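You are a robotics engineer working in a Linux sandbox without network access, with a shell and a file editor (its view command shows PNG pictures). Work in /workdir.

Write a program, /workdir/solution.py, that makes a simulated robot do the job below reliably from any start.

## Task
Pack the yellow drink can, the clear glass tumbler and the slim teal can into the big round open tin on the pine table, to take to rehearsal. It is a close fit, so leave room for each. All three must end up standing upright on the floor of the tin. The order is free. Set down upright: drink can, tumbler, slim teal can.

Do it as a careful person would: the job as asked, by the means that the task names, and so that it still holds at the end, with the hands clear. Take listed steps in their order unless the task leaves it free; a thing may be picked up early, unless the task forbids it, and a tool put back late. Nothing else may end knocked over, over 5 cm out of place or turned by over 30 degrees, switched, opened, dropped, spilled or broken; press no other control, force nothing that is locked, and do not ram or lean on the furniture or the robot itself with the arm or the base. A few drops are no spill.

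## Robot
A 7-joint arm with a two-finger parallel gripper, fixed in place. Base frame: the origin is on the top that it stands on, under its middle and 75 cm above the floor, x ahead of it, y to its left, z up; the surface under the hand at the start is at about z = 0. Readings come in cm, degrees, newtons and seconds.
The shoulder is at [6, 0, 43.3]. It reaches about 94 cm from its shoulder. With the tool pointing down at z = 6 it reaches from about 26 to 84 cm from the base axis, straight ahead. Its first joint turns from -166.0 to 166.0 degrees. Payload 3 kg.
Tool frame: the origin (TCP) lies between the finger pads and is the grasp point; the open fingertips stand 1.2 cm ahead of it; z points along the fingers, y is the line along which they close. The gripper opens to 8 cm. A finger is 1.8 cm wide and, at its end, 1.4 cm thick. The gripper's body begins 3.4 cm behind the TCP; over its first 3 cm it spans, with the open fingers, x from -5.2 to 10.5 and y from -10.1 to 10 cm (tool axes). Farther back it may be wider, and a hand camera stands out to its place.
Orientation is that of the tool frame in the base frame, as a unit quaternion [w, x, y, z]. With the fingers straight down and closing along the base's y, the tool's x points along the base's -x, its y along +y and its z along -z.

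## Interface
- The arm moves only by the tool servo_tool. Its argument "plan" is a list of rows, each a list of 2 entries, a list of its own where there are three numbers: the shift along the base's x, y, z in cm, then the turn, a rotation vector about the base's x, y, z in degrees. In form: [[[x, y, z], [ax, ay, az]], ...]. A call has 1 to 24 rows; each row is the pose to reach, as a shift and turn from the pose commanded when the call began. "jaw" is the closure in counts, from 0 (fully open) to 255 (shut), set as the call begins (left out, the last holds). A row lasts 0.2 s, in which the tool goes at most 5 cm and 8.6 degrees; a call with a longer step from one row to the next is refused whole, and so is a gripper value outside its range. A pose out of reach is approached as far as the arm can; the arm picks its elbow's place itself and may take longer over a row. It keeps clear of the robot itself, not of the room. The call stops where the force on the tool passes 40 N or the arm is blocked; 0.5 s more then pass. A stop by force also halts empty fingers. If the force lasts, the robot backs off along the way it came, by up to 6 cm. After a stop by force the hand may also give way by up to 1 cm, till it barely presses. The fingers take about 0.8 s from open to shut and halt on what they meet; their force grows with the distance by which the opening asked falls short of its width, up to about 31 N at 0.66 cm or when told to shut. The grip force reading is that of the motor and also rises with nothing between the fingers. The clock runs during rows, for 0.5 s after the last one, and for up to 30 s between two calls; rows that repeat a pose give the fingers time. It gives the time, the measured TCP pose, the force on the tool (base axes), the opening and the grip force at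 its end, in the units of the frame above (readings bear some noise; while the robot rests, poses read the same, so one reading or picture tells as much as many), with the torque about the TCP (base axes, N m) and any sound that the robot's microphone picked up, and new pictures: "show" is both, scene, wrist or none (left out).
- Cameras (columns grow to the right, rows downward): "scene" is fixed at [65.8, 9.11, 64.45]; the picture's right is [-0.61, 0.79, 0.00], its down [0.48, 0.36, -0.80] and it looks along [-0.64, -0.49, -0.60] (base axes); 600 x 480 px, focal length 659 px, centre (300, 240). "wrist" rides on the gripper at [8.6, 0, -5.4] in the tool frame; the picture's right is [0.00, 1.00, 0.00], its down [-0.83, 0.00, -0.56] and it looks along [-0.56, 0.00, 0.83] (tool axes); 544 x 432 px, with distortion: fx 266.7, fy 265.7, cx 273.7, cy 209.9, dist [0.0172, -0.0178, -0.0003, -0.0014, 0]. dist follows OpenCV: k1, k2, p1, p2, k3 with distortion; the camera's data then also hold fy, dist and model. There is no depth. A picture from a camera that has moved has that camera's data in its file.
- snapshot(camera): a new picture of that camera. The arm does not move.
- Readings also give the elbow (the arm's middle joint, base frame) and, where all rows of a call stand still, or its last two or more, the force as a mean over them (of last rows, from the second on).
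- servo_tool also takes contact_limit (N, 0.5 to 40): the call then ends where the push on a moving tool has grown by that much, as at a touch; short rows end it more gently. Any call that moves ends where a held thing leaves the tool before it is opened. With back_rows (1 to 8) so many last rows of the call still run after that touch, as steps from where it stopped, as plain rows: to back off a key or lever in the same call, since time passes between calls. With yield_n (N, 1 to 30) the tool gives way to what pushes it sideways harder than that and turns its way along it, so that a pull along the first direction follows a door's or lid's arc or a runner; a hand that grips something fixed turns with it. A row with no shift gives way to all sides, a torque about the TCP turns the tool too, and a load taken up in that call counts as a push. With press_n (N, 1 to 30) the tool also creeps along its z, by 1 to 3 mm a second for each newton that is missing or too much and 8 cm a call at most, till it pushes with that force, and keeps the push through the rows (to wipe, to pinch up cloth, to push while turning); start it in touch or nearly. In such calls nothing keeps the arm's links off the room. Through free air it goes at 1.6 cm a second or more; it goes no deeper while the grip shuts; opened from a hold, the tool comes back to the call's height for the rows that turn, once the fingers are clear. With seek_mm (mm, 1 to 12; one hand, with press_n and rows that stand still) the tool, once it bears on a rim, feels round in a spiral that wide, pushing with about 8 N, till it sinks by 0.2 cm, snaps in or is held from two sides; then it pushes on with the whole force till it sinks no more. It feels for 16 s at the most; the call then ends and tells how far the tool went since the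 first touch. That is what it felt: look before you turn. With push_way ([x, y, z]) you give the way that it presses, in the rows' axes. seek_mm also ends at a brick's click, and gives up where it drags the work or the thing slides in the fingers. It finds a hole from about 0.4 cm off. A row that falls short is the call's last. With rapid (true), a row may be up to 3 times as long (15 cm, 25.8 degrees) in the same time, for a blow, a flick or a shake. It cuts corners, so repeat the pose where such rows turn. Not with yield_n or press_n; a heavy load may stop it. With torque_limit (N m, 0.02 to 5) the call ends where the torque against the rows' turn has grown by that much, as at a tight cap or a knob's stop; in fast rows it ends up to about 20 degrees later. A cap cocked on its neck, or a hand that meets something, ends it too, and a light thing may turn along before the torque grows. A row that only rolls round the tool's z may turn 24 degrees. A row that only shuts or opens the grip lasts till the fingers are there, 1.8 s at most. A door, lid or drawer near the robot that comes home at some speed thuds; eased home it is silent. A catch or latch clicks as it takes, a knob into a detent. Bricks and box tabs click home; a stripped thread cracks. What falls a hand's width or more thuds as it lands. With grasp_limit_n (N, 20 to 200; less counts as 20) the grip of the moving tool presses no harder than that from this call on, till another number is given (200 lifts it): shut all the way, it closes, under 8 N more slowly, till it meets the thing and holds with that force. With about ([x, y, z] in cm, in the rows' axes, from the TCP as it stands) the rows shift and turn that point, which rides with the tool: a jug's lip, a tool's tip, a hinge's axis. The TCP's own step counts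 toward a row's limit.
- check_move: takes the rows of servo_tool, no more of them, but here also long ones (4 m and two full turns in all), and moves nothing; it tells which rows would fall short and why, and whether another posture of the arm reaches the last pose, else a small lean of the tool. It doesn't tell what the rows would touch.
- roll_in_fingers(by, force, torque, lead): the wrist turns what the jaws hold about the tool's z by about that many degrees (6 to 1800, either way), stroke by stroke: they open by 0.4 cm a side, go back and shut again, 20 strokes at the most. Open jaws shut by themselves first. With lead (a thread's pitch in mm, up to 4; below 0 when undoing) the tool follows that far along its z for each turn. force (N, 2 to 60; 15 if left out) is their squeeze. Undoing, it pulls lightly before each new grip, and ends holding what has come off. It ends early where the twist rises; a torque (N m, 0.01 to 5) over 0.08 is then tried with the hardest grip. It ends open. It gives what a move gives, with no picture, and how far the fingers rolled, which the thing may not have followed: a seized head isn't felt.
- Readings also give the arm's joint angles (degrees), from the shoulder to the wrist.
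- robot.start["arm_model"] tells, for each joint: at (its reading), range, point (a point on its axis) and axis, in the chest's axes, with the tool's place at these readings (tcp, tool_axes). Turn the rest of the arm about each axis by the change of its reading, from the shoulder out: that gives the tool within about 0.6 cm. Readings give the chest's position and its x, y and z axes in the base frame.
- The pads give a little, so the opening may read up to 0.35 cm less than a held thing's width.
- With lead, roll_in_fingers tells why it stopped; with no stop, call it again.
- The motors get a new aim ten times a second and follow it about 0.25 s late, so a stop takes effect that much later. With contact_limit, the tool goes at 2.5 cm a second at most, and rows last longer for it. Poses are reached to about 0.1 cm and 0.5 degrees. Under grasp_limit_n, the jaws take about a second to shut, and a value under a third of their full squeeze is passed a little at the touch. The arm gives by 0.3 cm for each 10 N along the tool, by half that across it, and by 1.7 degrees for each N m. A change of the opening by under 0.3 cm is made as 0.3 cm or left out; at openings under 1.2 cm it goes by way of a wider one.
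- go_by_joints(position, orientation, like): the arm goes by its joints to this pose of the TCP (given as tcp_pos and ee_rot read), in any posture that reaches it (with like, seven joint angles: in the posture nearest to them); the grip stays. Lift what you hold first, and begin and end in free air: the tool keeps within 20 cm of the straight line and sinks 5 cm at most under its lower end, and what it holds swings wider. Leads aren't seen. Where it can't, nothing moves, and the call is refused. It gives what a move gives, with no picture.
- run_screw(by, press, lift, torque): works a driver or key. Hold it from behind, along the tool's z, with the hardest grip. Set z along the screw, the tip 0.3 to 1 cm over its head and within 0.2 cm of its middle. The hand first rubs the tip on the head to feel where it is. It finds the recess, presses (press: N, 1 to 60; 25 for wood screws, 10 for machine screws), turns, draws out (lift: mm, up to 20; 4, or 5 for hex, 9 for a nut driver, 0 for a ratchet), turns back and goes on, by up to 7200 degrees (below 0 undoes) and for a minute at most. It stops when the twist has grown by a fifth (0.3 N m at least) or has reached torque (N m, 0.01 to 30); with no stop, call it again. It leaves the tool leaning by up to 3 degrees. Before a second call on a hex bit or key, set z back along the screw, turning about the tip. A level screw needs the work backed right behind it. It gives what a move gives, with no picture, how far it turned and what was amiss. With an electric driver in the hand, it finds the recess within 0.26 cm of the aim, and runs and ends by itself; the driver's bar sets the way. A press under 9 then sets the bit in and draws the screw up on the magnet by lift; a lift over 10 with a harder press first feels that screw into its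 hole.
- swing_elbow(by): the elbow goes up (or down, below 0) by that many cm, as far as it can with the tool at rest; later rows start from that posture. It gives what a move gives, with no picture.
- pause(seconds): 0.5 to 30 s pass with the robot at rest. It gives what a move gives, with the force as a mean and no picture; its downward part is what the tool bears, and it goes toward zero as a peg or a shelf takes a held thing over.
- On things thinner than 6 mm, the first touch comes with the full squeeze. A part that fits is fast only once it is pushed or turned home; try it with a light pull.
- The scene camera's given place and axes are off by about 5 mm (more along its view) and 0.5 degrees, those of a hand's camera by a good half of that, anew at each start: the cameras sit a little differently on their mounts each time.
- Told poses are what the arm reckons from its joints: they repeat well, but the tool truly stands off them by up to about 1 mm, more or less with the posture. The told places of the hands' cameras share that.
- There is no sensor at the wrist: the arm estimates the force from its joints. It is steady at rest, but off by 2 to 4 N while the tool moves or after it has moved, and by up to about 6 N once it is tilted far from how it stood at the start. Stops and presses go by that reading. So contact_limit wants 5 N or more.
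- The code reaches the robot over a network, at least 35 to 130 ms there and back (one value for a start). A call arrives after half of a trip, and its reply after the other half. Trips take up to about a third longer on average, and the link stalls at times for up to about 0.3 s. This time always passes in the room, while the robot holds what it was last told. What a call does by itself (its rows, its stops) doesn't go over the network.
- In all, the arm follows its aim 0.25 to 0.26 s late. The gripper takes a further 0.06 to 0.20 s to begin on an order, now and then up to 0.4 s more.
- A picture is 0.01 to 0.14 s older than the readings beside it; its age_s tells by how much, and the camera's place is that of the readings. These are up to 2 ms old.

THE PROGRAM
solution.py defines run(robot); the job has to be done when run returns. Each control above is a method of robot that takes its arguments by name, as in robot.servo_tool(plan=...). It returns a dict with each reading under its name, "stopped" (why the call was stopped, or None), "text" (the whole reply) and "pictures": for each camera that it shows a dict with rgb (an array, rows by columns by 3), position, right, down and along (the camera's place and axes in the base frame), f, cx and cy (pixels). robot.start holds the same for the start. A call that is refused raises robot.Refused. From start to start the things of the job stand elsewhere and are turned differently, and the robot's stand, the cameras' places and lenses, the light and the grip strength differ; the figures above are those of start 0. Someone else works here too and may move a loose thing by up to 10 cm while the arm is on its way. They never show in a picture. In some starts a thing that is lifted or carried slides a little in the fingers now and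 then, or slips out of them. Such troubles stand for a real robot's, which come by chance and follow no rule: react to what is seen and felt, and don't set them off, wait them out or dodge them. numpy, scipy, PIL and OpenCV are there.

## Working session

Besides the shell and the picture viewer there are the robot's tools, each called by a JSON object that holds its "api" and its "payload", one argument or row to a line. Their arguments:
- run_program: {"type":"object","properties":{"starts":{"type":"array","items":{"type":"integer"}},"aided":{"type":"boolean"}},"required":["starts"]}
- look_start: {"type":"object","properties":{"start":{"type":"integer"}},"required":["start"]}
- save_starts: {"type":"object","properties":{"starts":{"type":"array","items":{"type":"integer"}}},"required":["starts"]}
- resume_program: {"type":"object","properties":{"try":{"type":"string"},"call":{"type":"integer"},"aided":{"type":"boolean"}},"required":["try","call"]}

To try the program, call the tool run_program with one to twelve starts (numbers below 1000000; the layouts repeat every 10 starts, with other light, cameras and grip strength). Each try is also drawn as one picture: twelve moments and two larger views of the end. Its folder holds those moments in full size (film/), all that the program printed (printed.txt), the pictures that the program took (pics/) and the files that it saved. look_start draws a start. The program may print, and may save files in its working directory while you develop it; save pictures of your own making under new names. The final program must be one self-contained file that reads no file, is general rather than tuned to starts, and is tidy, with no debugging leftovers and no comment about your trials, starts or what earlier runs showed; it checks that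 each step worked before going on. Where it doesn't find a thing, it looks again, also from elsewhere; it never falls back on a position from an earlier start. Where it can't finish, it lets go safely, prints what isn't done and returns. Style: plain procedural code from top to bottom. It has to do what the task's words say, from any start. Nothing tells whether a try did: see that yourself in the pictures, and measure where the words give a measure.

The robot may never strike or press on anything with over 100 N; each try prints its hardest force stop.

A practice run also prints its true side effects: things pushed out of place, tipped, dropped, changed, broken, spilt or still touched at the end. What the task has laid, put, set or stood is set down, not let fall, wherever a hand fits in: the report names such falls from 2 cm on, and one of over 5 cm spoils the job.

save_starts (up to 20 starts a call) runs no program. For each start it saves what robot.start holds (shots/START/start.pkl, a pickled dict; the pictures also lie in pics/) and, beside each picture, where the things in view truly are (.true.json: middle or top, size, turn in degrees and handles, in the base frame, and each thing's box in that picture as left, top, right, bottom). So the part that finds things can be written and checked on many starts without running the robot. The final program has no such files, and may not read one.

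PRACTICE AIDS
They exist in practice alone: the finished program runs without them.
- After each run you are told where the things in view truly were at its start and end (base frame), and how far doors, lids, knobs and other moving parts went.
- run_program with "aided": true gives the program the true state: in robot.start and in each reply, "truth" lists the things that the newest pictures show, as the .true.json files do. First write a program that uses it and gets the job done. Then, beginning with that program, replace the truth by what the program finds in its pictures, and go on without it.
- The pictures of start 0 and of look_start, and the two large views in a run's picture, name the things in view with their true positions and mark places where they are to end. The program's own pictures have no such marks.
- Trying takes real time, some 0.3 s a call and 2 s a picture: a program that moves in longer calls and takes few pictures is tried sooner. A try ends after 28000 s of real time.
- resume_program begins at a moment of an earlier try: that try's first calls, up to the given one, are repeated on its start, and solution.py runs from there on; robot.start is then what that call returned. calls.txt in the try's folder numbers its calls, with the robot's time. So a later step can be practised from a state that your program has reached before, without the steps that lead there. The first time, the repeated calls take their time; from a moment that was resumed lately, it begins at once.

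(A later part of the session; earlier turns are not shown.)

```bash
cd /workdir/dev && ls && cat build.sh && wc -l p*.py && cat p0_head.py p1_motion.py
```

```text
base.py
build.sh
cov.py
cov2.py
ed.py
f1.py
f10.py
f2.py
f3.py
f4.py
f5.py
f6.py
f7.py
f8.py
f9.py
fake.py
g1.py
g2.py
good_v2.py
head.py
k1.py
k2.py
k3.py
l1.py
l2.py
l3.py
l4.py
l5.py
lay.py
logs.py
ly.py
m.py
old_p1_motion.py
old_p3_plan.py
p0_head.py
p1_motion.py
p2_fit.py
p2_lie.py
p2_see.py
p2_table.py
p3_plan.py
p4_job.py
p9_aided.py
probe.py
rep.py
spy.py
t1.py
t2.py
t3.py
t4.py
t5.py
t6.py
t7.py
table.py
util.py
v1
v2
vis1.py
cd /workdir/dev; cat p0_head.py p1_motion.py p2_table.py p2_see.py p2_fit.py p2_lie.py p3_plan.py p4_job.py $1 > ../solution.py; python3 -c "import ast;ast.parse(open('../solution.py').read())"; wc -l ../solution.py
   55 p0_head.py
  365 p1_motion.py
   42 p2_fit.py
   63 p2_lie.py
  118 p2_see.py
   68 p2_table.py
  199 p3_plan.py
  295 p4_job.py
   82 p9_aided.py
   18 probe.py
 1305 total
"""Pack the tumbler, the drink can and the slim can upright into the round tin.

Lengths are in cm and angles in degrees, in the base frame. A pose is
[x, y, z, yaw, lean, roll]: with all three angles at zero the fingers point down
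and close along y; a positive lean tips the fingers towards the hand camera.
A lie is [x, y, bearing of the top] of a thing that has fallen on its side.
"""
import itertools

import cv2
import numpy as np
from scipy import ndimage
from scipy.optimize import least_squares
from scipy.spatial.transform import Rotation

SHOULDER = np.array([6.0, 0.0, 43.3])
PLINTH = np.array([[-19.5, -13.0], [15.5, 22.0]])
PLINTH_HEIGHT = 10.0
WRIST_RANGE = (23.0, 70.8)
YAW_RANGE = (-100, 190)
LEANS = (-25, -15, 0, 10, 20, 28, 35, 41, 46)
SPINS = (0, -20, 20, -38, 38)
PALM = 3.4
ROUNDS = 14
NO_WAY = 30.0
FREE_STEP, CARRY_STEP, TURN_STEP = 4.0, 2.5, 7.5
UP = np.array([0.0, 0.0, 1.0])

TIN, GLASS, CAN, SLIM, MUG = "tin", "tumbler", "drink can", "slim can", "mug"
ORDER = (GLASS, CAN, SLIM)
RADIUS = {TIN: 9.1, GLASS: 3.95, CAN: 3.3, SLIM: 2.65, MUG: 3.95}
HEIGHT = {TIN: 7.6, GLASS: 9.2, CAN: 11.5, SLIM: 13.4, MUG: 9.5}
RIM = {TIN: 9.0, GLASS: 3.87, CAN: 2.75, SLIM: 2.17, MUG: 3.8}
TIN_INSIDE = 8.75
TIN_FLOOR = 0.4
TAPER = {GLASS: 3.5, CAN: 0.0, SLIM: 0.0}
# Heights and radii of the circles that show on each thing: its foot, its print and its top.
RINGS = {GLASS: ((0.0, 3.4), (1.1, 3.4), (9.2, 3.9)),
         CAN: ((-0.1, 2.4), (0.9, 3.1), (1.8, 3.3), (10.7, 2.6), (11.5, 2.7)),
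         SLIM: ((-0.1, 1.9), (0.8, 2.35), (2.0, 2.6), (12.6, 2.0), (13.4, 2.1))}
OPENING = {GLASS: 4.0, CAN: 8.0, SLIM: 8.0}
RELEASE = {GLASS: 2.4, CAN: 8.0, SLIM: 7.0}
WIDTH = {GLASS: (0.15, 1.0), CAN: (6.1, 7.0), SLIM: (4.8, 5.7)}

# Where to look from: along the table, in from the wall, height, yaw towards the wall, lean.
STATIONS = (((32, 28, 34, 0, 35), (26, 20, 37, 30, 24), (46, 30, 35, 85, 28), (62, 38, 37, 85, 12),
             (62, 26, 37, 30, 12), (62, 26, 37, -30, 0), (58, 32, 37, -85, 36), (32, 32, 37, -85, 36)),
            ((38, 22, 29, -40, 35), (62, 38, 32, -60, 30), (66, 24, 28, 0, 15), (52, 36, 29, 60, 20),
             (34, 36, 34, 60, 15)))


class Trouble(Exception):
    """A step did not work out."""


# ---------------------------------------------------------------- geometry

def heading(angle):
    return np.array([np.cos(np.radians(angle)), np.sin(np.radians(angle))])


def azimuth(point):
    return np.degrees(np.arctan2(point[1] - SHOULDER[1], point[0] - SHOULDER[0]))


def axes_of(poses):
    angles = np.asarray(poses, float)[..., 3:] + [0, 180, 0]
    return Rotation.from_euler("ZYX", angles, degrees=True).as_matrix()


def pose_from(position, turn, near):
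    """The pose with this position and rotation whose yaw is closest to the given one."""
    yaw, lean, roll = (turn * Rotation.from_euler("y", 180, degrees=True)).as_euler("ZYX", degrees=True)
    return np.array([*position, yaw + 360 * round((near - yaw) / 360), lean, -roll])


def pose_of(reading):
    qw, qx, qy, qz = reading["ee_rot"]
    wound = azimuth(reading["tcp_pos"]) - reading["joint angles"][6]
    return pose_from(reading["tcp_pos"], Rotation.from_quat([qx, qy, qz, qw]), wound)


def raised(pose, by):
    return pose + np.array([0, 0, by, 0, 0, 0])


def drawn_back(pose, by):
    return pose - np.r_[by * axes_of(pose)[:, 2], 0, 0, 0]


def box_points(xs, ys, zs, step=0.8):
    lines = [np.linspace(a, b, int(np.ceil(abs(b - a) / step)) + 1) for a, b in (xs, ys, zs)]
    grid = np.stack(np.meshgrid(*lines, indexing="ij"), -1)
    skin = np.ones(grid.shape[:3], bool)
    skin[1:-1, 1:-1, 1:-1] = False
    return grid[skin]


def circle_points(middle, axis, radius, count):
    across = np.cross(axis, [0.0, 1.0, 0.0] if abs(axis[1]) < 0.9 else [1.0, 0.0, 0.0])
    across /= np.linalg.norm(across)
    t = np.linspace(0, 2 * np.pi, count, endpoint=False)[:, None]
    return middle + radius * (np.cos(t) * across + np.sin(t) * np.cross(axis, across))


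def hand_points(opening):
    """Points on the fingers, the hand, its cameras and the wrist, in the tool frame."""
    parts = [box_points((-2.3, 2.3), (-10.1, 10.1), (-4.2, -PALM)),
             box_points((-3.2, 3.2), (-10.3, 10.3), (-12.6, -7.0), 2.5),
             box_points((-5.2, -2.3), (-1.8, 1.8), (-8.0, -3.9), 1.4),
             box_points((6.7, 10.5), (-1.8, 1.8), (-7.6, -PALM), 1.3)]
    parts += [circle_points(-UP * back, UP, 6.0, 12) for back in (16, 21, 26, 30)]
    for side in (1, -1):
        inner = side * opening / 2
        parts.append(box_points((-0.9, 0.9), (inner, inner + side * 1.4), (-0.8, 1.2), 0.7))
        parts.append(box_points((-1.0, 1.0), (inner + side * 0.6, inner + side * 2.4), (-PALM, -1.8), 1.0))
    return np.vstack(parts)


def load_points(load):
    """Points on a held thing, in the tool frame."""
    name = load["name"]
    return np.vstack([circle_points(load["top"] - load["axis"] * depth, load["axis"], RADIUS[name], 16)
                      for depth in np.linspace(0, HEIGHT[name], 5)])


def wrist_distance(poses):
    """How far the middle of the wrist is from the shoulder."""
    way = axes_of(poses)[..., 2]
    flange = np.asarray(poses)[..., :3] - 20.7 * way - SHOULDER
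    along = np.sum(flange * way, -1)
    aside = np.linalg.norm(flange - along[..., None] * way, axis=-1)
    return np.hypot(along, aside - 8.8)


def in_range(poses, slack=0.0):
    distance = wrist_distance(poses)
    return (distance > WRIST_RANGE[0] - slack) & (distance < WRIST_RANGE[1] + slack / 2)


def into_range(pose):
    """The pose, shifted as little as needed towards or away from the base to be in reach."""
    if in_range(pose):
        return pose
    shifts = np.array(sorted(np.arange(-30, 30.1, 0.5), key=abs))
    shifts = shifts[shifts > 14 - np.linalg.norm(pose[:2] - SHOULDER[:2])]
    options = np.tile(pose, (len(shifts), 1))
    options[:, :2] += shifts[:, None] * heading(azimuth(pose))
    return options[np.argmax(in_range(options))]


def table_spot(table, distance, back):
    """The point this far along the table and this far in from the wall."""
    return SHOULDER[:2] + table["along"] * distance + table["out"] * (table["wall"] - back)


def wall_gap(table, points):
    return table["wall"] - (points[..., :2] - SHOULDER[:2]) @ table["out"]


def edge_gap(table, points):
    """How far the points are inside the table's front edge and far end."""
    offset = points[..., :2] - SHOULDER[:2]
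    return np.minimum(offset @ table["out"] - table["front"], table["far"] - offset @ table["along"])


def in_base(poses, points):
    """For each pose, these tool points in the base frame."""
    poses = np.atleast_2d(poses)
    return poses[:, None, :3] + points @ axes_of(poses).transpose(0, 2, 1)


def is_in_tin(places, name):
    return (name != TIN and TIN in places and name in places
            and np.linalg.norm(places[name] - places[TIN]) < TIN_INSIDE - RADIUS[name] + 1.0)


def height_of(places, name):
    return HEIGHT[name] + (TIN_FLOOR if is_in_tin(places, name) else 0.0)


def surroundings(world, points, but=()):
    """For the plinth and each thing on the table: how far beside it the points are, and its height."""
    xy = points[..., :2]
    found = [(np.linalg.norm(np.maximum(np.maximum(PLINTH[0] - xy, xy - PLINTH[1]), 0), axis=-1), PLINTH_HEIGHT)]
    for name, place in world["places"].items():
        if name not in but:
            aside = np.linalg.norm(xy - place, axis=-1) - RADIUS[name]
            if name == TIN:
                aside = np.maximum(aside, TIN_INSIDE - RADIUS[TIN] - aside)
            found.append((np.maximum(aside, 0), height_of(world["places"], name)))
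    for name, (*middle, bearing) in world["lying"].items():
        if name not in but:
            beyond = np.abs((xy - middle) @ heading([bearing, bearing + 90])) - [HEIGHT[name] / 2, RADIUS[name]]
            found.append((np.linalg.norm(np.maximum(beyond, 0), axis=-1), 2 * RADIUS[name]))
    return found


def things_gap(world, points, but=()):
    """How far each point is from the plinth and the things on the table."""
    return np.min([np.hypot(aside, np.maximum(points[..., 2] - height, 0))
                   for aside, height in surroundings(world, points, but)], axis=0)


def clearance(world, poses, points, but=()):
    """For each pose, the gap between these tool points and everything around them."""
    points = in_base(poses, points)
    gap = np.minimum(wall_gap(world["table"], points), np.linalg.norm(points[..., :2] - SHOULDER[:2], axis=-1) - 8.5)
    return np.minimum(gap, things_gap(world, points, but)).min(1)


def arm_at(model, joints):
    """Points on the joints' axes, these axes, and the tool's place and axes, at these joint angles."""
    turns = Rotation.from_rotvec(np.array(model["axis"]) * (joints - model["at"])[:, None], degrees=True)
    turn, shift, points, pivots = np.eye(3), SHOULDER - model["point"][0], [], []
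    for point, axis, own in zip(np.array(model["point"]), model["axis"], turns.as_matrix()):
        points.append(turn @ point + shift)
        pivots.append(turn @ axis)
        shift = shift + turn @ (point - own @ point)
        turn = turn @ own
    return np.array(points), np.array(pivots), turn @ model["tcp"] + shift, turn @ np.transpose(model["tool_axes"])


def elbow_swing(points):
    """How far the elbow is beside the upright plane through shoulder and wrist."""
    return abs((points[3] - SHOULDER)[:2] @ heading(azimuth(points[4]) + 90))


def rehearse(world, poses, leeway):
    """Whether the arm, moving its joints as little as it can, stays in a good posture along these poses."""
    model, joints = world["model"], np.array(world["reading"]["joint angles"], float)
    low, high = np.transpose(model["range"])

    def margins():
        points, pivots = arm_at(model, joints)[:2]
        arm = np.array([points[2], points[3], points[4] - 38 * pivots[4], points[4], points[6]])
        wrist = points[4] + np.array([[0, 7], [0, -7], [-14, 0], [-28, 0]]) @ pivots[4:6]
        return np.r_[joints - low - 1, high - 1 - joints, 16 * leeway - elbow_swing(points),
                     wall_gap(world["table"], arm) - [12, 12, 12, 6, 6],
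                     min(wrist[:, 2].min(), things_gap(world, wrist).min()) - 6.5]

    least = np.minimum(margins() - np.r_[np.full(14, 0.5), 6, np.full(6, 1.0)], 0)
    for pose, axes in zip(poses, axes_of(poses)):
        before = joints.copy()
        for _ in range(2):
            points, pivots, tcp, tool = arm_at(model, joints)
            jacobian = np.vstack([np.cross(pivots, tcp - points).T / 100, pivots.T])
            error = np.r_[(pose[:3] - tcp) / 100, Rotation.from_matrix(axes @ tool.T).as_rotvec()]
            joints += np.degrees(jacobian.T @ np.linalg.solve(jacobian @ jacobian.T + 1e-5 * np.eye(6), error))
        if np.abs(joints - before).max() > 25 * leeway or np.abs(error[:3]).max() > 0.01 or (margins() < least).any():
            return False
    return True


# ---------------------------------------------------------------- moving

def here(world):
    return pose_of(world["reading"])


def spread(path, step, turn):
    """Poses along the path, at most this step and turn apart, easing in and out."""
    path = np.array(path)
    legs = np.diff(path, axis=0)
    size = np.maximum(np.linalg.norm(legs[:, :3], axis=1) / step, np.abs(legs[:, 3:]).sum(1) / turn)
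    ends = np.r_[0, np.cumsum(size + 1e-6)]
    count = int(np.ceil(ends[-1])) + 2
    pace = np.minimum(np.minimum(np.arange(count), np.arange(count)[::-1]) + 1, 3.0)
    while pace.sum() < 3 * ends[-1]:
        pace = np.insert(pace, len(pace) // 2, pace.max() if len(pace) > 4 else pace.max() + 1)
    marks = np.cumsum(pace) / pace.sum() * ends[-1]
    return np.column_stack([np.interp(marks, ends, column) for column in path.T])


def rows_for(start, poses):
    """Plan rows from the start pose; the turn runs on past half a circle."""
    turns = Rotation.from_matrix(axes_of(poses) @ axes_of(start).T).as_rotvec(degrees=True)
    rows, last = [], np.zeros(3)
    for pose, turn in zip(poses, turns):
        other = turn * (1 - 360 / max(np.linalg.norm(turn), 1e-9))
        last = min(turn, other, key=lambda t: np.linalg.norm(t - last))
        rows.append([(pose[:3] - start[:3]).tolist(), last.tolist()])
    return rows


def follow(world, path, step, **options):
    """Run through the poses of the path. Returns why the arm stopped, or None."""
    poses = spread([here(world), *path], step, TURN_STEP)
    for part in np.array_split(poses, int(np.ceil(len(poses) / 22))):
        world["reading"] = world["robot"].servo_tool(plan=rows_for(here(world), part), **options)
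        if world["reading"]["stopped"]:
            return world["reading"]["stopped"]
    return None


def set_opening(world, opening):
    jaw = int(round(255 * (1 - np.clip(opening / 8.0, 0, 1))))
    world["reading"] = world["robot"].servo_tool(plan=[[[0, 0, 0], [0, 0, 0]]], jaw=jaw)
    return world["reading"]["gripper_width"]


def arm_can_follow(world, path, leeway):
    start = here(world)
    poses = spread([start, *path], 2.5, TURN_STEP)
    if not rehearse(world, poses, leeway):
        return False
    poses = poses[np.unique(np.linspace(0, len(poses) - 1, 24).round().astype(int))]
    try:
        return "fall short" not in world["robot"].check_move(plan=rows_for(start, poses))["text"]
    except world["robot"].Refused:
        return False


def carried_points(world):
    points = hand_points(world["reading"]["gripper_width"])
    return np.vstack([points, load_points(world["load"])]) if world["load"] else points


def aloft(world, poses, points):
    """The poses, raised till the tool points pass over all near them. A load is kept as low as that allows."""
    points = in_base(poses, points)
    rise = (4.0 if world["load"] else 16.5) - points[..., 2].min(1)
    gone = np.linalg.norm(poses[:, :2] - poses[0, :2], axis=1)[:, None]
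    for aside, height in surroundings(world, points):
        short = height + (1.7 if world["load"] else 2.5) - points[..., 2]
        near = np.minimum(4.0, np.where(short[0] > 0, aside[0], 9).min() - 0.2 + 0.4 * gone)
        rise = np.maximum(rise, np.where(aside <= np.maximum(near, 0), short, 0).max(1))
    z = poses[:, 2] + np.maximum(rise, 0)
    steps = np.arange(len(poses))
    z = (z - 2.0 * np.maximum(np.abs(steps - steps[:, None]) - 1, 0)).max(1)
    lifted = [raised(pose, level - pose[2]) for pose, level in zip(poses, z)]
    first = np.argmax(in_range(poses, 0.5))
    return lifted[:first] + [into_range(pose) for pose in lifted[first:]]


def upwards(pose, by):
    """Poses straight up from this one, as far as the arm's reach lets them be."""
    return [into_range(raised(pose, z)) for z in np.linspace(0, by, 1 + max(int(np.ceil(by / 2)), 0))[1:]]


def ways_to(world, goal):
    """Corner poses of several ways to the goal. With a load, some turn the hand before they reach the tin."""
    start, table = here(world), world["table"]
    away = start.copy()
    away[:2] += 10 * table["along"] - 8 * table["out"]
    ways = [[start, goal], [start, away, goal]]
    for distance, back in ((48, 26), (40, 32), (58, 26), (50, 36)):
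        via = np.r_[table_spot(table, distance, back), (start[2] + goal[2]) / 2]
        ways.append([start, np.r_[via, (start[3:] + goal[3:]) / 2], goal])
        ways.append([start, np.r_[via, start[3:]], np.r_[via, goal[3:]], goal])
    if world["load"] and TIN in world["places"]:
        offset = in_base(goal, world["load"]["top"][None])[0, 0, :2] - goal[:2]
        for angle in range(0, 360, 24):
            beside = world["places"][TIN] + (RADIUS[TIN] + RADIUS[world["load"]["name"]] + 6) * heading(angle)
            ways.append([start, np.r_[beside - offset, goal[2:]], goal])
    return ways


def hazard(world, route):
    """How bad this route is for a load that may slip: its length, its height, and what it passes over."""
    points = in_base(spread([here(world), *route], CARRY_STEP, TURN_STEP), load_points(world["load"]))
    over = sum((aside.min(1) < 1.0).astype(float) for aside, _ in surroundings(world, points))
    brink = edge_gap(world["table"], points.mean(1)) < 5.0
    return np.sum(over + 2.0 * brink + 0.06 + 0.012 * points[..., 2].min(1))


def find_route(world, path, leeway):
    """A clear route to above the path's first pose and the descent to it, if the arm can go on through the path."""
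    start, goal, points = here(world), path[0], carried_points(world)

    def over_the_top(way):
        route = aloft(world, np.vstack([start, spread(way, 2.5, 10)]), points)
        rise = route[0][2] - start[2]
        return upwards(start, rise if rise > 1.5 else 0) + route[1:]

    routes = map(over_the_top, ways_to(world, goal))
    if world["load"]:
        routes = sorted(routes, key=lambda route: hazard(world, route))
    needed = min(1.3, clearance(world, [start, goal], points).min() - 0.3)
    for route in routes:
        descent = [*upwards(goal, route[-1][2] - goal[2])[::-1], goal]
        if (clearance(world, route + descent, points).min() >= needed
                and arm_can_follow(world, [*route, *descent, *path[1:]], leeway)):
            return route, descent
    return None


def reachable(world, paths, count=1):
    """Number, route and descent for the first few of these paths that have one; awkward postures come last."""
    found = []
    for leeway in (1.0, 1.8):
        for number, path in enumerate(paths):
            route = find_route(world, path, leeway)
            if route:
                found.append((number, *route))
            if len(found) == count:
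                break
        if found:
            break
    return found


def move(world, path, step, **options):
    """Follow the path to its end."""
    stopped = follow(world, path, step, **options)
    if stopped:
        raise Trouble(stopped)


def straighten_arm(world, pose):
    """In free air: go to this pose by the joints, with the elbow over the line from shoulder to wrist."""
    qx, qy, qz, qw = Rotation.from_matrix(axes_of(pose)).as_quat().tolist()
    like = np.array([azimuth(pose), 0, 0, 140, 0, 50 + pose[4], azimuth(pose) - pose[3]])
    try:
        world["reading"] = world["robot"].go_by_joints(position=pose[:3].tolist(), orientation=[qw, qx, qy, qz],
                                                       like=like.tolist())
    except world["robot"].Refused:
        world["reading"] = world["robot"].swing_elbow(by=10)
```

```bash
cd /workdir/dev && cat p3_plan.py
```

```text
# ---------------------------------------------------------------- choosing grips and places

def yaws_at(point, step=10):
    return azimuth(point) + np.arange(YAW_RANGE[0], YAW_RANGE[1] + 1, step)


def shortfall(gap, wanted):
    return np.maximum(wanted - gap, 0) / wanted


def best_first(options):
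    return sorted(options, key=lambda option: option[0])


def grip_pose(name, place, top, yaw, lean, side):
    """Where the tool goes to take a can by its body, or the tumbler by its wall on one side."""
    tip = np.radians(abs(lean))
    rim = RADIUS[name] if name == GLASS else RIM[name] + 0.1
    depth = np.clip((PALM - 0.45 - rim * np.sin(tip)) / np.cos(tip), 0.7 if name == GLASS else 1.5, 2.4)
    spot = place + heading(yaw + 90) * side * (RIM[GLASS] - 0.15)
    return np.array([*spot, top - depth, yaw, lean, side * TAPER[name]])


def load_from(name, pose, top, axis):
    """Where a thing with this top and axis sits in the tool frame."""
    axes = axes_of(pose)
    return {"name": name, "top": axes.T @ (top - pose[:3]), "axis": axes.T @ axis}


def grip_options(world, name):
    """Costs and ways (yaw, lean, side) to take a standing thing, the best first."""
    place = world["places"][name]
    top = height_of(world["places"], name)
    sides, leans = ((1, -1), LEANS[:-1]) if name == GLASS else ((0,), LEANS)
    options = [(yaw, lean, side) for yaw in yaws_at(place) for lean in leans for side in sides]
    poses = np.array([grip_pose(name, place, top, *option) for option in options])
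    usable = in_range(poses) & in_range(raised(poses, 6))
    options, poses = np.array(options)[usable], poses[usable]
    if not len(poses):
        return []
    gap = clearance(world, poses, hand_points(OPENING[name]), but=[name])
    wrist = wrist_distance(raised(poses, 14))
    cost = (np.maximum(poses[:, 4], -2.5 * poses[:, 4]) / (10 if name == GLASS else 25) + 6 * shortfall(gap, 2.5) ** 2
            + 3 * shortfall(wrist - 18, 8) + shortfall(72 - wrist_distance(poses), 4)
            + np.abs(poses[:, 3] - azimuth(place) - 20) / 250)
    return [(cost[k], tuple(options[k])) for k in np.argsort(cost) if gap[k] > 0.4]


def upright_pose(load, spot, base, yaw):
    """The tool pose that holds the load upright with its foot at this spot and height."""
    axis = load["axis"]
    pose = np.array([0, 0, 0, yaw, np.degrees(np.arcsin(axis[0])), np.degrees(np.arctan2(-axis[1], -axis[2]))])
    pose[:3] = np.array([*spot, base + HEIGHT[load["name"]]]) - axes_of(pose) @ load["top"]
    return pose


def arrangements(places, moved):
    """Spots in the tin for this thing and all that are still outside, with the least gap that each choice leaves."""
    middle = places[TIN]
    todo = [name for name in ORDER if name == moved or not is_in_tin(places, name)]
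    fixed = {name: places[name] - middle for name in ORDER if name not in todo}

    def gaps(flat):
        spots = {**fixed, **dict(zip(todo, flat.reshape(-1, 2)))}
        found = [TIN_INSIDE - RADIUS[name] - np.linalg.norm(spots[name]) for name in todo]
        found += [np.linalg.norm(spots[a] - spots[b]) - RADIUS[a] - RADIUS[b]
                  for a in ORDER for b in ORDER if a < b and (a in todo or b in todo)]
        return np.array(found)

    found = []
    for angle in range(0, 360, 20 if not fixed else 60):
        for sense in (1, -1):
            guess = np.ravel([4.5 * heading(angle + sense * 120 * k) for k in range(len(todo))])
            flat = least_squares(lambda f: np.r_[np.exp(-3 * gaps(f)), 0.002 * (f - guess)], guess).x
            if all(np.abs(flat - other).max() > 0.3 for _, other in found):
                found.append((gaps(flat).min(), flat))
    best = max(gap for gap, _ in found)
    return [(gap, dict(zip(todo, middle + flat.reshape(-1, 2)))) for gap, flat in found if gap > best - 0.2]


def set_down_options(world, load, spot, base):
    """Costs and poses for standing the load at the spot, for every usable yaw."""
    name = load["name"]
    poses = np.array([upright_pose(load, spot, base, yaw) for yaw in yaws_at(spot, 15)])
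    gap = clearance(world, poses, hand_points(RELEASE[name]), but=[name])
    wrist = wrist_distance(raised(poses, 13))
    cost = (6 * shortfall(gap, 2.0) ** 2 + 4 * shortfall(wrist - 20, 7)
            + np.abs(poses[:, 3] - azimuth(spot) - 20) / 250 + np.abs(poses[:, 3] - here(world)[3]) / 400)
    usable = (gap > 0.3) & in_range(poses) & in_range(raised(poses, 13), 1.0)
    return [(cost[k], poses[k]) for k in np.argsort(cost) if usable[k]]


def likely_loads(world, name):
    """For each lean and side that the thing can be taken with: the least cost, and how it then sits in the hand."""
    place, top, loads = world["places"][name], height_of(world["places"], name), {}
    for cost, option in grip_options(world, name):
        if option[1:] not in loads:
            loads[option[1:]] = cost, load_from(name, grip_pose(name, place, top, *option), np.r_[place, top], UP)
    return loads


def tin_spots(world, name):
    """The best spots for this thing, from the tin's middle, with the cost of packing the rest round it."""
    places = world["places"]
    later = {other: likely_loads(world, other).values() for other in ORDER
             if other != name and other in places and not is_in_tin(places, other)}
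    found = []
    for gap, spots in arrangements(places, name):
        future, cost = {**world, "places": {**places, name: spots[name]}}, -5 * gap
        for other, loads in later.items():
            cost += min((grip + own for grip, load in loads
                         for own, _ in set_down_options(future, load, spots[other], TIN_FLOOR)), default=NO_WAY)
            cost += 0.03 * np.linalg.norm(places[other] - spots[other])
            future["places"][other] = spots[other]
        if gap > 0.1:
            found.append((cost, spots[name] - places[TIN]))
    return best_first(found)[:20]


def packing_options(world, load, spots):
    """Costs and poses that stand the load on one of these spots in the tin, the best first."""
    return best_first((cost + own, pose) for cost, spot in spots
                      for own, pose in set_down_options(world, load, world["places"][TIN] + spot, TIN_FLOOR)[:4])


def free_spots(world, near):
    """Costs and spots of bare table that are near by, roomy and in easy reach, the best first."""
    table, spots = world["table"], world["table"]["bare"]
    cost = (np.linalg.norm(spots - near, axis=1) / 25 + np.abs(np.linalg.norm(spots - SHOULDER[:2], axis=1) - 50) / 12
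            + 4 * shortfall(wall_gap(table, spots), 22) + 4 * shortfall(edge_gap(table, spots), 15))
    for name, place in world["places"].items():
        cost += 20 * shortfall(np.linalg.norm(spots - place, axis=1) - RADIUS[name], 13) ** 2
    return best_first(zip(cost, spots))


def parking_options(world, load):
    """Costs and poses that stand the load on the table, the best first."""
    return best_first((cost + own, pose) for cost, spot in free_spots(world, here(world)[:2])[:10]
                      for own, pose in set_down_options(world, load, spot, 0.0)[:3])


def lying_load(name, lie, pose):
    (middle,), (axis,) = lying_axis(name, lie[None])
    return load_from(name, pose, middle + axis * HEIGHT[name] / 2, axis)


def tightness(world, name, path, hand):
    """The cost of taking a lying thing at the path's first pose and going on along it; NO_WAY if that won't fit."""
    swept = np.vstack([drawn_back(path[0], 5), path])
    if not in_range(swept).all():
        return NO_WAY
    gap = min(clearance(world, swept, hand, but=[name]).min(), in_base(swept, hand)[..., 2].min() + 0.3)
    room = clearance(world, path, load_points(lying_load(name, world["lying"][name], path[0])), but=[name])
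    if gap < 0.4 or (room < np.minimum(np.maximum.accumulate(room), 0.6) - 0.3).any():
        return NO_WAY
    return 6 * shortfall(gap, 2.0) ** 2 + shortfall(72 - wrist_distance(swept).max(), 4)


def righting_path(name, lie, grip, twist):
    """Poses that raise a lying thing about its middle, with its foot just off the table; the grip is on the thing."""
    heights, radii = np.transpose(RINGS[name])
    path = []
    for share in np.linspace(0, 1, 7):
        tilt = np.radians(90 - TAPER[name]) * (1 - share)
        turn = Rotation.from_euler("ZY", [np.radians(lie[2] + twist * share**2), tilt])
        z = np.max(radii * np.sin(tilt) + (HEIGHT[name] / 2 - heights) * np.cos(tilt)) + 0.3 + 0.3 * share
        path.append(pose_from(np.r_[lie[:2], z] + turn.apply(grip[:3]), turn * Rotation.from_matrix(axes_of(grip)),
                              path[-1][3] if path else azimuth(lie) + np.mean(YAW_RANGE)))


def righting_options(world, name):
    """Costs and paths that take a lying thing near its top and stand it up, the best first."""
    hand, found = hand_points(OPENING[name]), []
    sides, leans = ((1, -1), (-30, -35, -41)) if name == GLASS else ((0,), (-35, -45, -55, -65, 65, 75))
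    for lean, side, spin, twist in itertools.product(leans, sides, SPINS, (0, -50, 50, -100, 100)):
        grip = grip_pose(name, np.zeros(2), HEIGHT[name] / 2, spin + 180 * (lean > 0), lean, side)
        path = righting_path(name, world["lying"][name], grip, twist)
        found.append((tightness(world, name, path, hand) + abs(lean + 42) / 80 + abs(spin) / 60 + abs(twist) / 80, path))
    return best_first(option for option in found if option[0] < NO_WAY)


def dragging_options(world, name):
    """Costs and paths that take a lying thing from above and draw it along the table to a free spot, the best first."""
    lie, hand, found = world["lying"][name], hand_points(8.0), []
    (middle,), (axis,) = lying_axis(name, lie[None])
    spots = [(cost, spot) for cost, spot in free_spots(world, lie[:2]) if 6 < np.linalg.norm(spot - lie[:2]) < 30]
    offsets = (HEIGHT[name] / 2 - 1.8) * np.array((0, -1) if name == GLASS else (0, -1, 1))
    for offset, flip, spin, lean in itertools.product(offsets, (0, 180), SPINS, (0, -12, 12, -22, 22)):
        short = (middle[2] + 2.3 * np.sin(np.radians(abs(lean)))) / np.cos(np.radians(lean)) + 0.3 - PALM
        turn = Rotation.from_euler("ZXY", [lie[2] + flip, spin, lean + 180], degrees=True)
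        grip = drawn_back(pose_from(middle + offset * axis, turn, azimuth(lie) + np.mean(YAW_RANGE)), max(short, 0.2))
        if short < 0.9 and tightness(world, name, grip[None], hand) < NO_WAY:
            for cost, spot in spots[:60:3]:
                path = np.vstack([grip, raised(grip, 0.4) + np.linspace(0, np.r_[spot - lie[:2], 0, 0, 0, 0], 9)])
                found.append((tightness(world, name, path, hand) + cost + short + abs(offset) / 8, path))
    return best_first(option for option in found if option[0] < NO_WAY)
```

```bash
cd /workdir/dev && cat p4_job.py
```

```text
# ---------------------------------------------------------------- finding the things

def look(world):
    """The hand camera's view, once the arm is at rest."""
    reading = world["reading"] = world["robot"].servo_tool(plan=[[[0, 0, 0], [0, 0, 0]]], show="wrist")
    return make_view(reading["pictures"]["wrist"], own_parts(reading, world["load"]))


def locate_table(world):
    """Find the table in the first pictures, or else with the hand turned on the spot."""
    start, cameras = here(world), list(world["reading"]["pictures"].values())
    for turn in (0, 50, -50, None):
        table = find_table(cameras)
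        if table or turn is None:
            return table
        follow(world, [into_range(np.array([*start[:2], 35, azimuth(start) + turn, 30, 0]))], FREE_STEP)
        cameras += [look(world), world["robot"].snapshot(camera="scene")["pictures"]["scene"]]


def identify(views, scene, table):
    """Where the tin and the other things stand, by their rims and colours."""
    places = {}

    def likely(name, least):
        for score, place in candidates([scene, *views], table, name):
            inside = is_in_tin({**places, name: place}, name)
            if score > least and all(np.linalg.norm(place - places[other]) > RADIUS[name] + RADIUS[other] - 1.0
                                     for other in places if not (inside and other == TIN)):
                yield place, inside

    for place, _ in likely(TIN, 0.35):
        places.setdefault(TIN, place)
    for name, other, least in ((CAN, SLIM, 0.1), (SLIM, CAN, 0.04)):
        for place, _ in likely(name, 0.24):
            if side_colour(views, name, place, name) > max(least, 0.7 * side_colour(views, name, place, other)):
                places.setdefault(name, place)
    for place, inside in likely(GLASS, 0.28):
        places.setdefault(GLASS if inside or creaminess(views, place) < 0.6 else MUG, place)
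    return places


def station_pose(table, distance, back, z, yaw, lean):
    direction = azimuth(SHOULDER[:2] + table["along"])
    side = np.sign(heading(direction + 90) @ table["out"])
    return np.array([*table_spot(table, distance, back), z, direction + side * yaw, lean, 0])


def survey(world):
    """Look the table over, from more sides while something is missing, and note where everything is."""
    set_opening(world, 8)
    views = []
    for stations in STATIONS:
        poses = [station_pose(world["table"], *station) for station in stations]
        for pose in poses:
            for _, route, descent in reachable(world, [[pose]]):
                move(world, route + descent, FREE_STEP)
                if not views and abs(world["reading"]["joint angles"][2]) > 20:
                    straighten_arm(world, here(world))
                views.append(look(world))
        if not views:
            straighten_arm(world, poses[0])
            raise Trouble("the arm found no way over the table")
        scene = make_view(world["robot"].snapshot(camera="scene")["pictures"]["scene"])
        world["table"] = find_table([scene, *views]) or world["table"]
        world["mount"], world["places"] = calibrate(views, identify(views, scene, world["table"]))
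        world["lying"] = {}
        for name in reversed(ORDER):
            if name not in world["places"]:
                lie = find_lying(world, [remounted(view, world["mount"]) for view in views], name)
                if lie is not None:
                    world["lying"][name] = lie
        if all(name in world["places"] or name in world["lying"] for name in (TIN, *ORDER)):
            break
    if not world["places"]:
        raise Trouble("nothing is seen on the table")
    world["packed"] = [name for name in world["packed"] if is_in_tin(world["places"], name)]


def find_again(world, view, name, search):
    """Where the thing stands in this view, within this distance of where it was; None if it isn't there."""
    places = world["places"]
    place, score, seen = fit_rim(remounted(view, world["mount"]), name, places[name], height_of(places, name), search)
    if score < 0.3 or seen < 0.4:
        return None
    return (place + places[name]) / 2 if np.linalg.norm(place - places[name]) < 0.5 else place


# ---------------------------------------------------------------- the steps

def holds(world):
    """Whether the opening of the fingers shows that the load is between them."""
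    load = world["load"]
    return bool(load) and WIDTH[load["name"]][0] < world["reading"]["gripper_width"] < WIDTH[load["name"]][1]


def pick_up(world, name, options):
    """Go above the thing for the best of these grips, make sure of its place, and close the fingers on it."""
    set_opening(world, OPENING[name])
    places = world["places"]
    top = height_of(places, name)
    grips = [grip_pose(name, places[name], top, *option) for _, option in options[:30]]
    found = reachable(world, [[raised(grip, 6), grip, *upwards(grip, 12)] for grip in grips])
    if not found:
        world["refusals"][name] += 1
        raise Trouble(f"no way to take the {name}")
    number, route, descent = found[0]
    move(world, route + descent, FREE_STEP)
    place = find_again(world, look(world), name, 2.0)
    if place is None:
        raise Trouble(f"the {name} is no longer where it was")
    grip = grip_pose(name, place, top, *options[number][1])
    move(world, [raised(grip, 5), grip], 1.5, contact_limit=8)
    set_opening(world, 0)
    world["packed"] = [other for other in world["packed"] if other != name]
    world["load"] = load_from(name, here(world), np.array([*place, top]), UP)
    if not holds(world):
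        raise Trouble(f"the fingers missed the {name}")
    del places[name]


def carry(world, options):
    """Carry the load to above the best of these poses that the arm can take, and return that pose."""
    name = world["load"]["name"]
    found = reachable(world, [[pose] for _, pose in options[:30]], 5)
    if not found:
        raise Trouble(f"no way to set the {name} down")
    number, route, _ = min(found, key=lambda way: options[way[0]][0] + 0.1 * hazard(world, way[1]))
    stopped = follow(world, route, CARRY_STEP)
    if stopped or not holds(world):
        raise Trouble(stopped if holds(world) else f"the {name} slipped out")
    return options[number][1]


def set_down(world, pose):
    """Lower the load till it stands, let go of it and draw the hand up."""
    load = world["load"]
    name = load["name"]
    move(world, [np.r_[pose[:2], here(world)[2], pose[3:]]], 1.0)
    follow(world, [raised(pose, min(here(world)[2] - pose[2], 2.0))], 2.0, contact_limit=8)
    for _ in range(6):
        before = here(world)[2]
        if not holds(world):
            raise Trouble(f"the {name} slipped out")
        stopped = follow(world, [np.r_[pose[:2], max(before - 3.0, pose[2] - 0.9), pose[3:]]], 0.25, contact_limit=5)
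        if stopped and before - here(world)[2] < 0.15:
            break
    if not stopped or "blocked" in stopped or here(world)[2] - pose[2] > 2.6:
        raise Trouble(f"the {name} does not come to stand")
    set_opening(world, RELEASE[name])
    world["load"] = None
    world["places"][name] = in_base(here(world), load["top"][None])[0, 0, :2]
    move(world, upwards(here(world), 14), 2.5)


def park(world):
    """Stand the load on the table."""
    set_down(world, carry(world, parking_options(world, world["load"])))


def take_lying(world, name, opening, options):
    """Close the fingers on a lying thing for the best of these paths, and return that path; None if there is none."""
    set_opening(world, opening)
    paths = [path for _, path in options[:40]]
    found = reachable(world, [[drawn_back(path[0], 5), *path, *upwards(path[-1], 8)] for path in paths])
    if not found:
        return None
    number, route, descent = found[0]
    move(world, route + descent, FREE_STEP)
    lie, score = fit_lie([remounted(look(world), world["mount"])], name, world["lying"][name][None])
    say('REFIT', round(score, 2), (lie - world["lying"][name]).round(1), paths[number][[0, -1]].round(0).tolist(), lie.round(1))
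    if score < 0.12:
        raise Trouble(f"the {name} no longer lies where it did")
    path = paths[number] + np.r_[(lie - world["lying"][name])[:2] * 0.7, 0, 0, 0, 0]
    move(world, [drawn_back(path[0], 4), path[0]], 1.5, contact_limit=8)
    set_opening(world, 0)
    return path


def stand_up(world, name):
    """Stand up a thing that has fallen on its side. Where there is no room for that, draw it into the open first."""
    path = take_lying(world, name, OPENING[name], righting_options(world, name))
    if path is None:
        world["refusals"][name] += 1
        path = take_lying(world, name, 8.0, dragging_options(world, name))
        if path is not None:
            move(world, path, 1.5)
        raise Trouble(f"there was no room to stand the {name} up")
    world["load"] = lying_load(name, world["lying"].pop(name), here(world))
    if not holds(world):
        raise Trouble(f"the fingers missed the {name}")
    move(world, path, 1.0)
    set_down(world, raised(path[-1], -0.6))


def pack(world, name):
    """Take the thing and stand it in the tin."""
    places, spots = world["places"], tin_spots(world, name)
    onward = {hold: min((cost for cost, _ in packing_options(world, load, spots)), default=3 * NO_WAY)
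              for hold, (_, load) in likely_loads(world, name).items()}
    pick_up(world, name, best_first((cost + onward[grip[1:]], grip) for cost, grip in grip_options(world, name)))
    for _ in range(3):
        pose = carry(world, packing_options(world, world["load"], spots))
        view = look(world)
        middle = find_again(world, view, TIN, 12)
        if middle is None:
            raise Trouble("the tin is no longer where it was")
        shift = middle - places[TIN]
        for other in [TIN] + [other for other in ORDER if is_in_tin(places, other)]:
            places[other] = places[other] + shift
        if np.linalg.norm(shift) < 1.0:
            break
    else:
        raise Trouble("the tin does not stay put")
    set_down(world, pose + np.r_[shift, 0, 0, 0, 0])
    world["packed"].append(name)
    world["refusals"] = dict.fromkeys(ORDER, 0)
    view = look(world)
    for other in (TIN, *world["packed"]):
        place = find_again(world, view, other, 1.2)
        if place is not None:
            places[other] = place
        elif other == name:
            raise Trouble(f"the {name} is not seen where it was set down")


def next_thing(world):
    """What to pack next: the lowest thing that is waiting, or a packed one that leaves the others no room."""
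    places = world["places"]
    waiting = [name for name in ORDER if (name in places or name in world["lying"])
               and name not in world["packed"] and world["refusals"][name] < 3]
    if TIN not in places or not waiting:
        return None

    def room(name):
        return max(gap for gap, _ in arrangements(places, name))

    return waiting[0] if room(waiting[0]) > 0.2 else max([waiting[0], *world["packed"]], key=room)


def make_way(world, name):
    """Stand aside what hinders the hand: taller things in the tin, and neighbours where no grip was found."""
    places = world["places"]
    for other in reversed(ORDER):
        if other != name and other in places:
            taller = is_in_tin(places, other) and HEIGHT[other] > HEIGHT[name]
            close = world["refusals"][name] > 0 and np.linalg.norm(places[other] - places[name]) < 12
            if taller or close:
                pick_up(world, other, grip_options(world, other))
                park(world)


def let_go(world):
    """Lower what is still held till it rests, then open the fingers and draw the hand up."""
    if holds(world):
        foot = in_base(here(world), load_points(world["load"]))[..., 2].min()
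        follow(world, [raised(here(world), -foot - 0.5)], 0.4, contact_limit=5)
    world["load"] = None
    set_opening(world, max(world["reading"]["gripper_width"] + 1.5, 2.4))
    if here(world)[2] < 20:
        follow(world, upwards(here(world), 21 - here(world)[2]), 2.0, contact_limit=12)


def run(robot):
    world = {"robot": robot, "reading": robot.start, "model": robot.start["arm_model"], "places": {},
             "lying": {}, "packed": [], "load": None, "refusals": dict.fromkeys(ORDER, 0)}
    world["table"] = locate_table(world)
    if not world["table"]:
        print("Not done: the table is not found, so nothing is packed.")
        return
    troubled = False
    for _ in range(ROUNDS):
        try:
            if holds(world):
                park(world)
            elif troubled:
                let_go(world)
            troubled = False
            survey(world)
            if not next_thing(world):
                break
            for _ in ORDER:
                name = next_thing(world)
                if name in world["lying"]:
                    stand_up(world, name)
                if name:
                    make_way(world, name)
                    pack(world, name)
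        except (Trouble, robot.Refused) as trouble:
            print(f"Trying again: {trouble}")
            troubled = True
    if troubled:
        let_go(world)
    for name in ORDER:
        if name not in world["packed"]:
            print(f"Not done: the {name} does not stand in the tin.")
```

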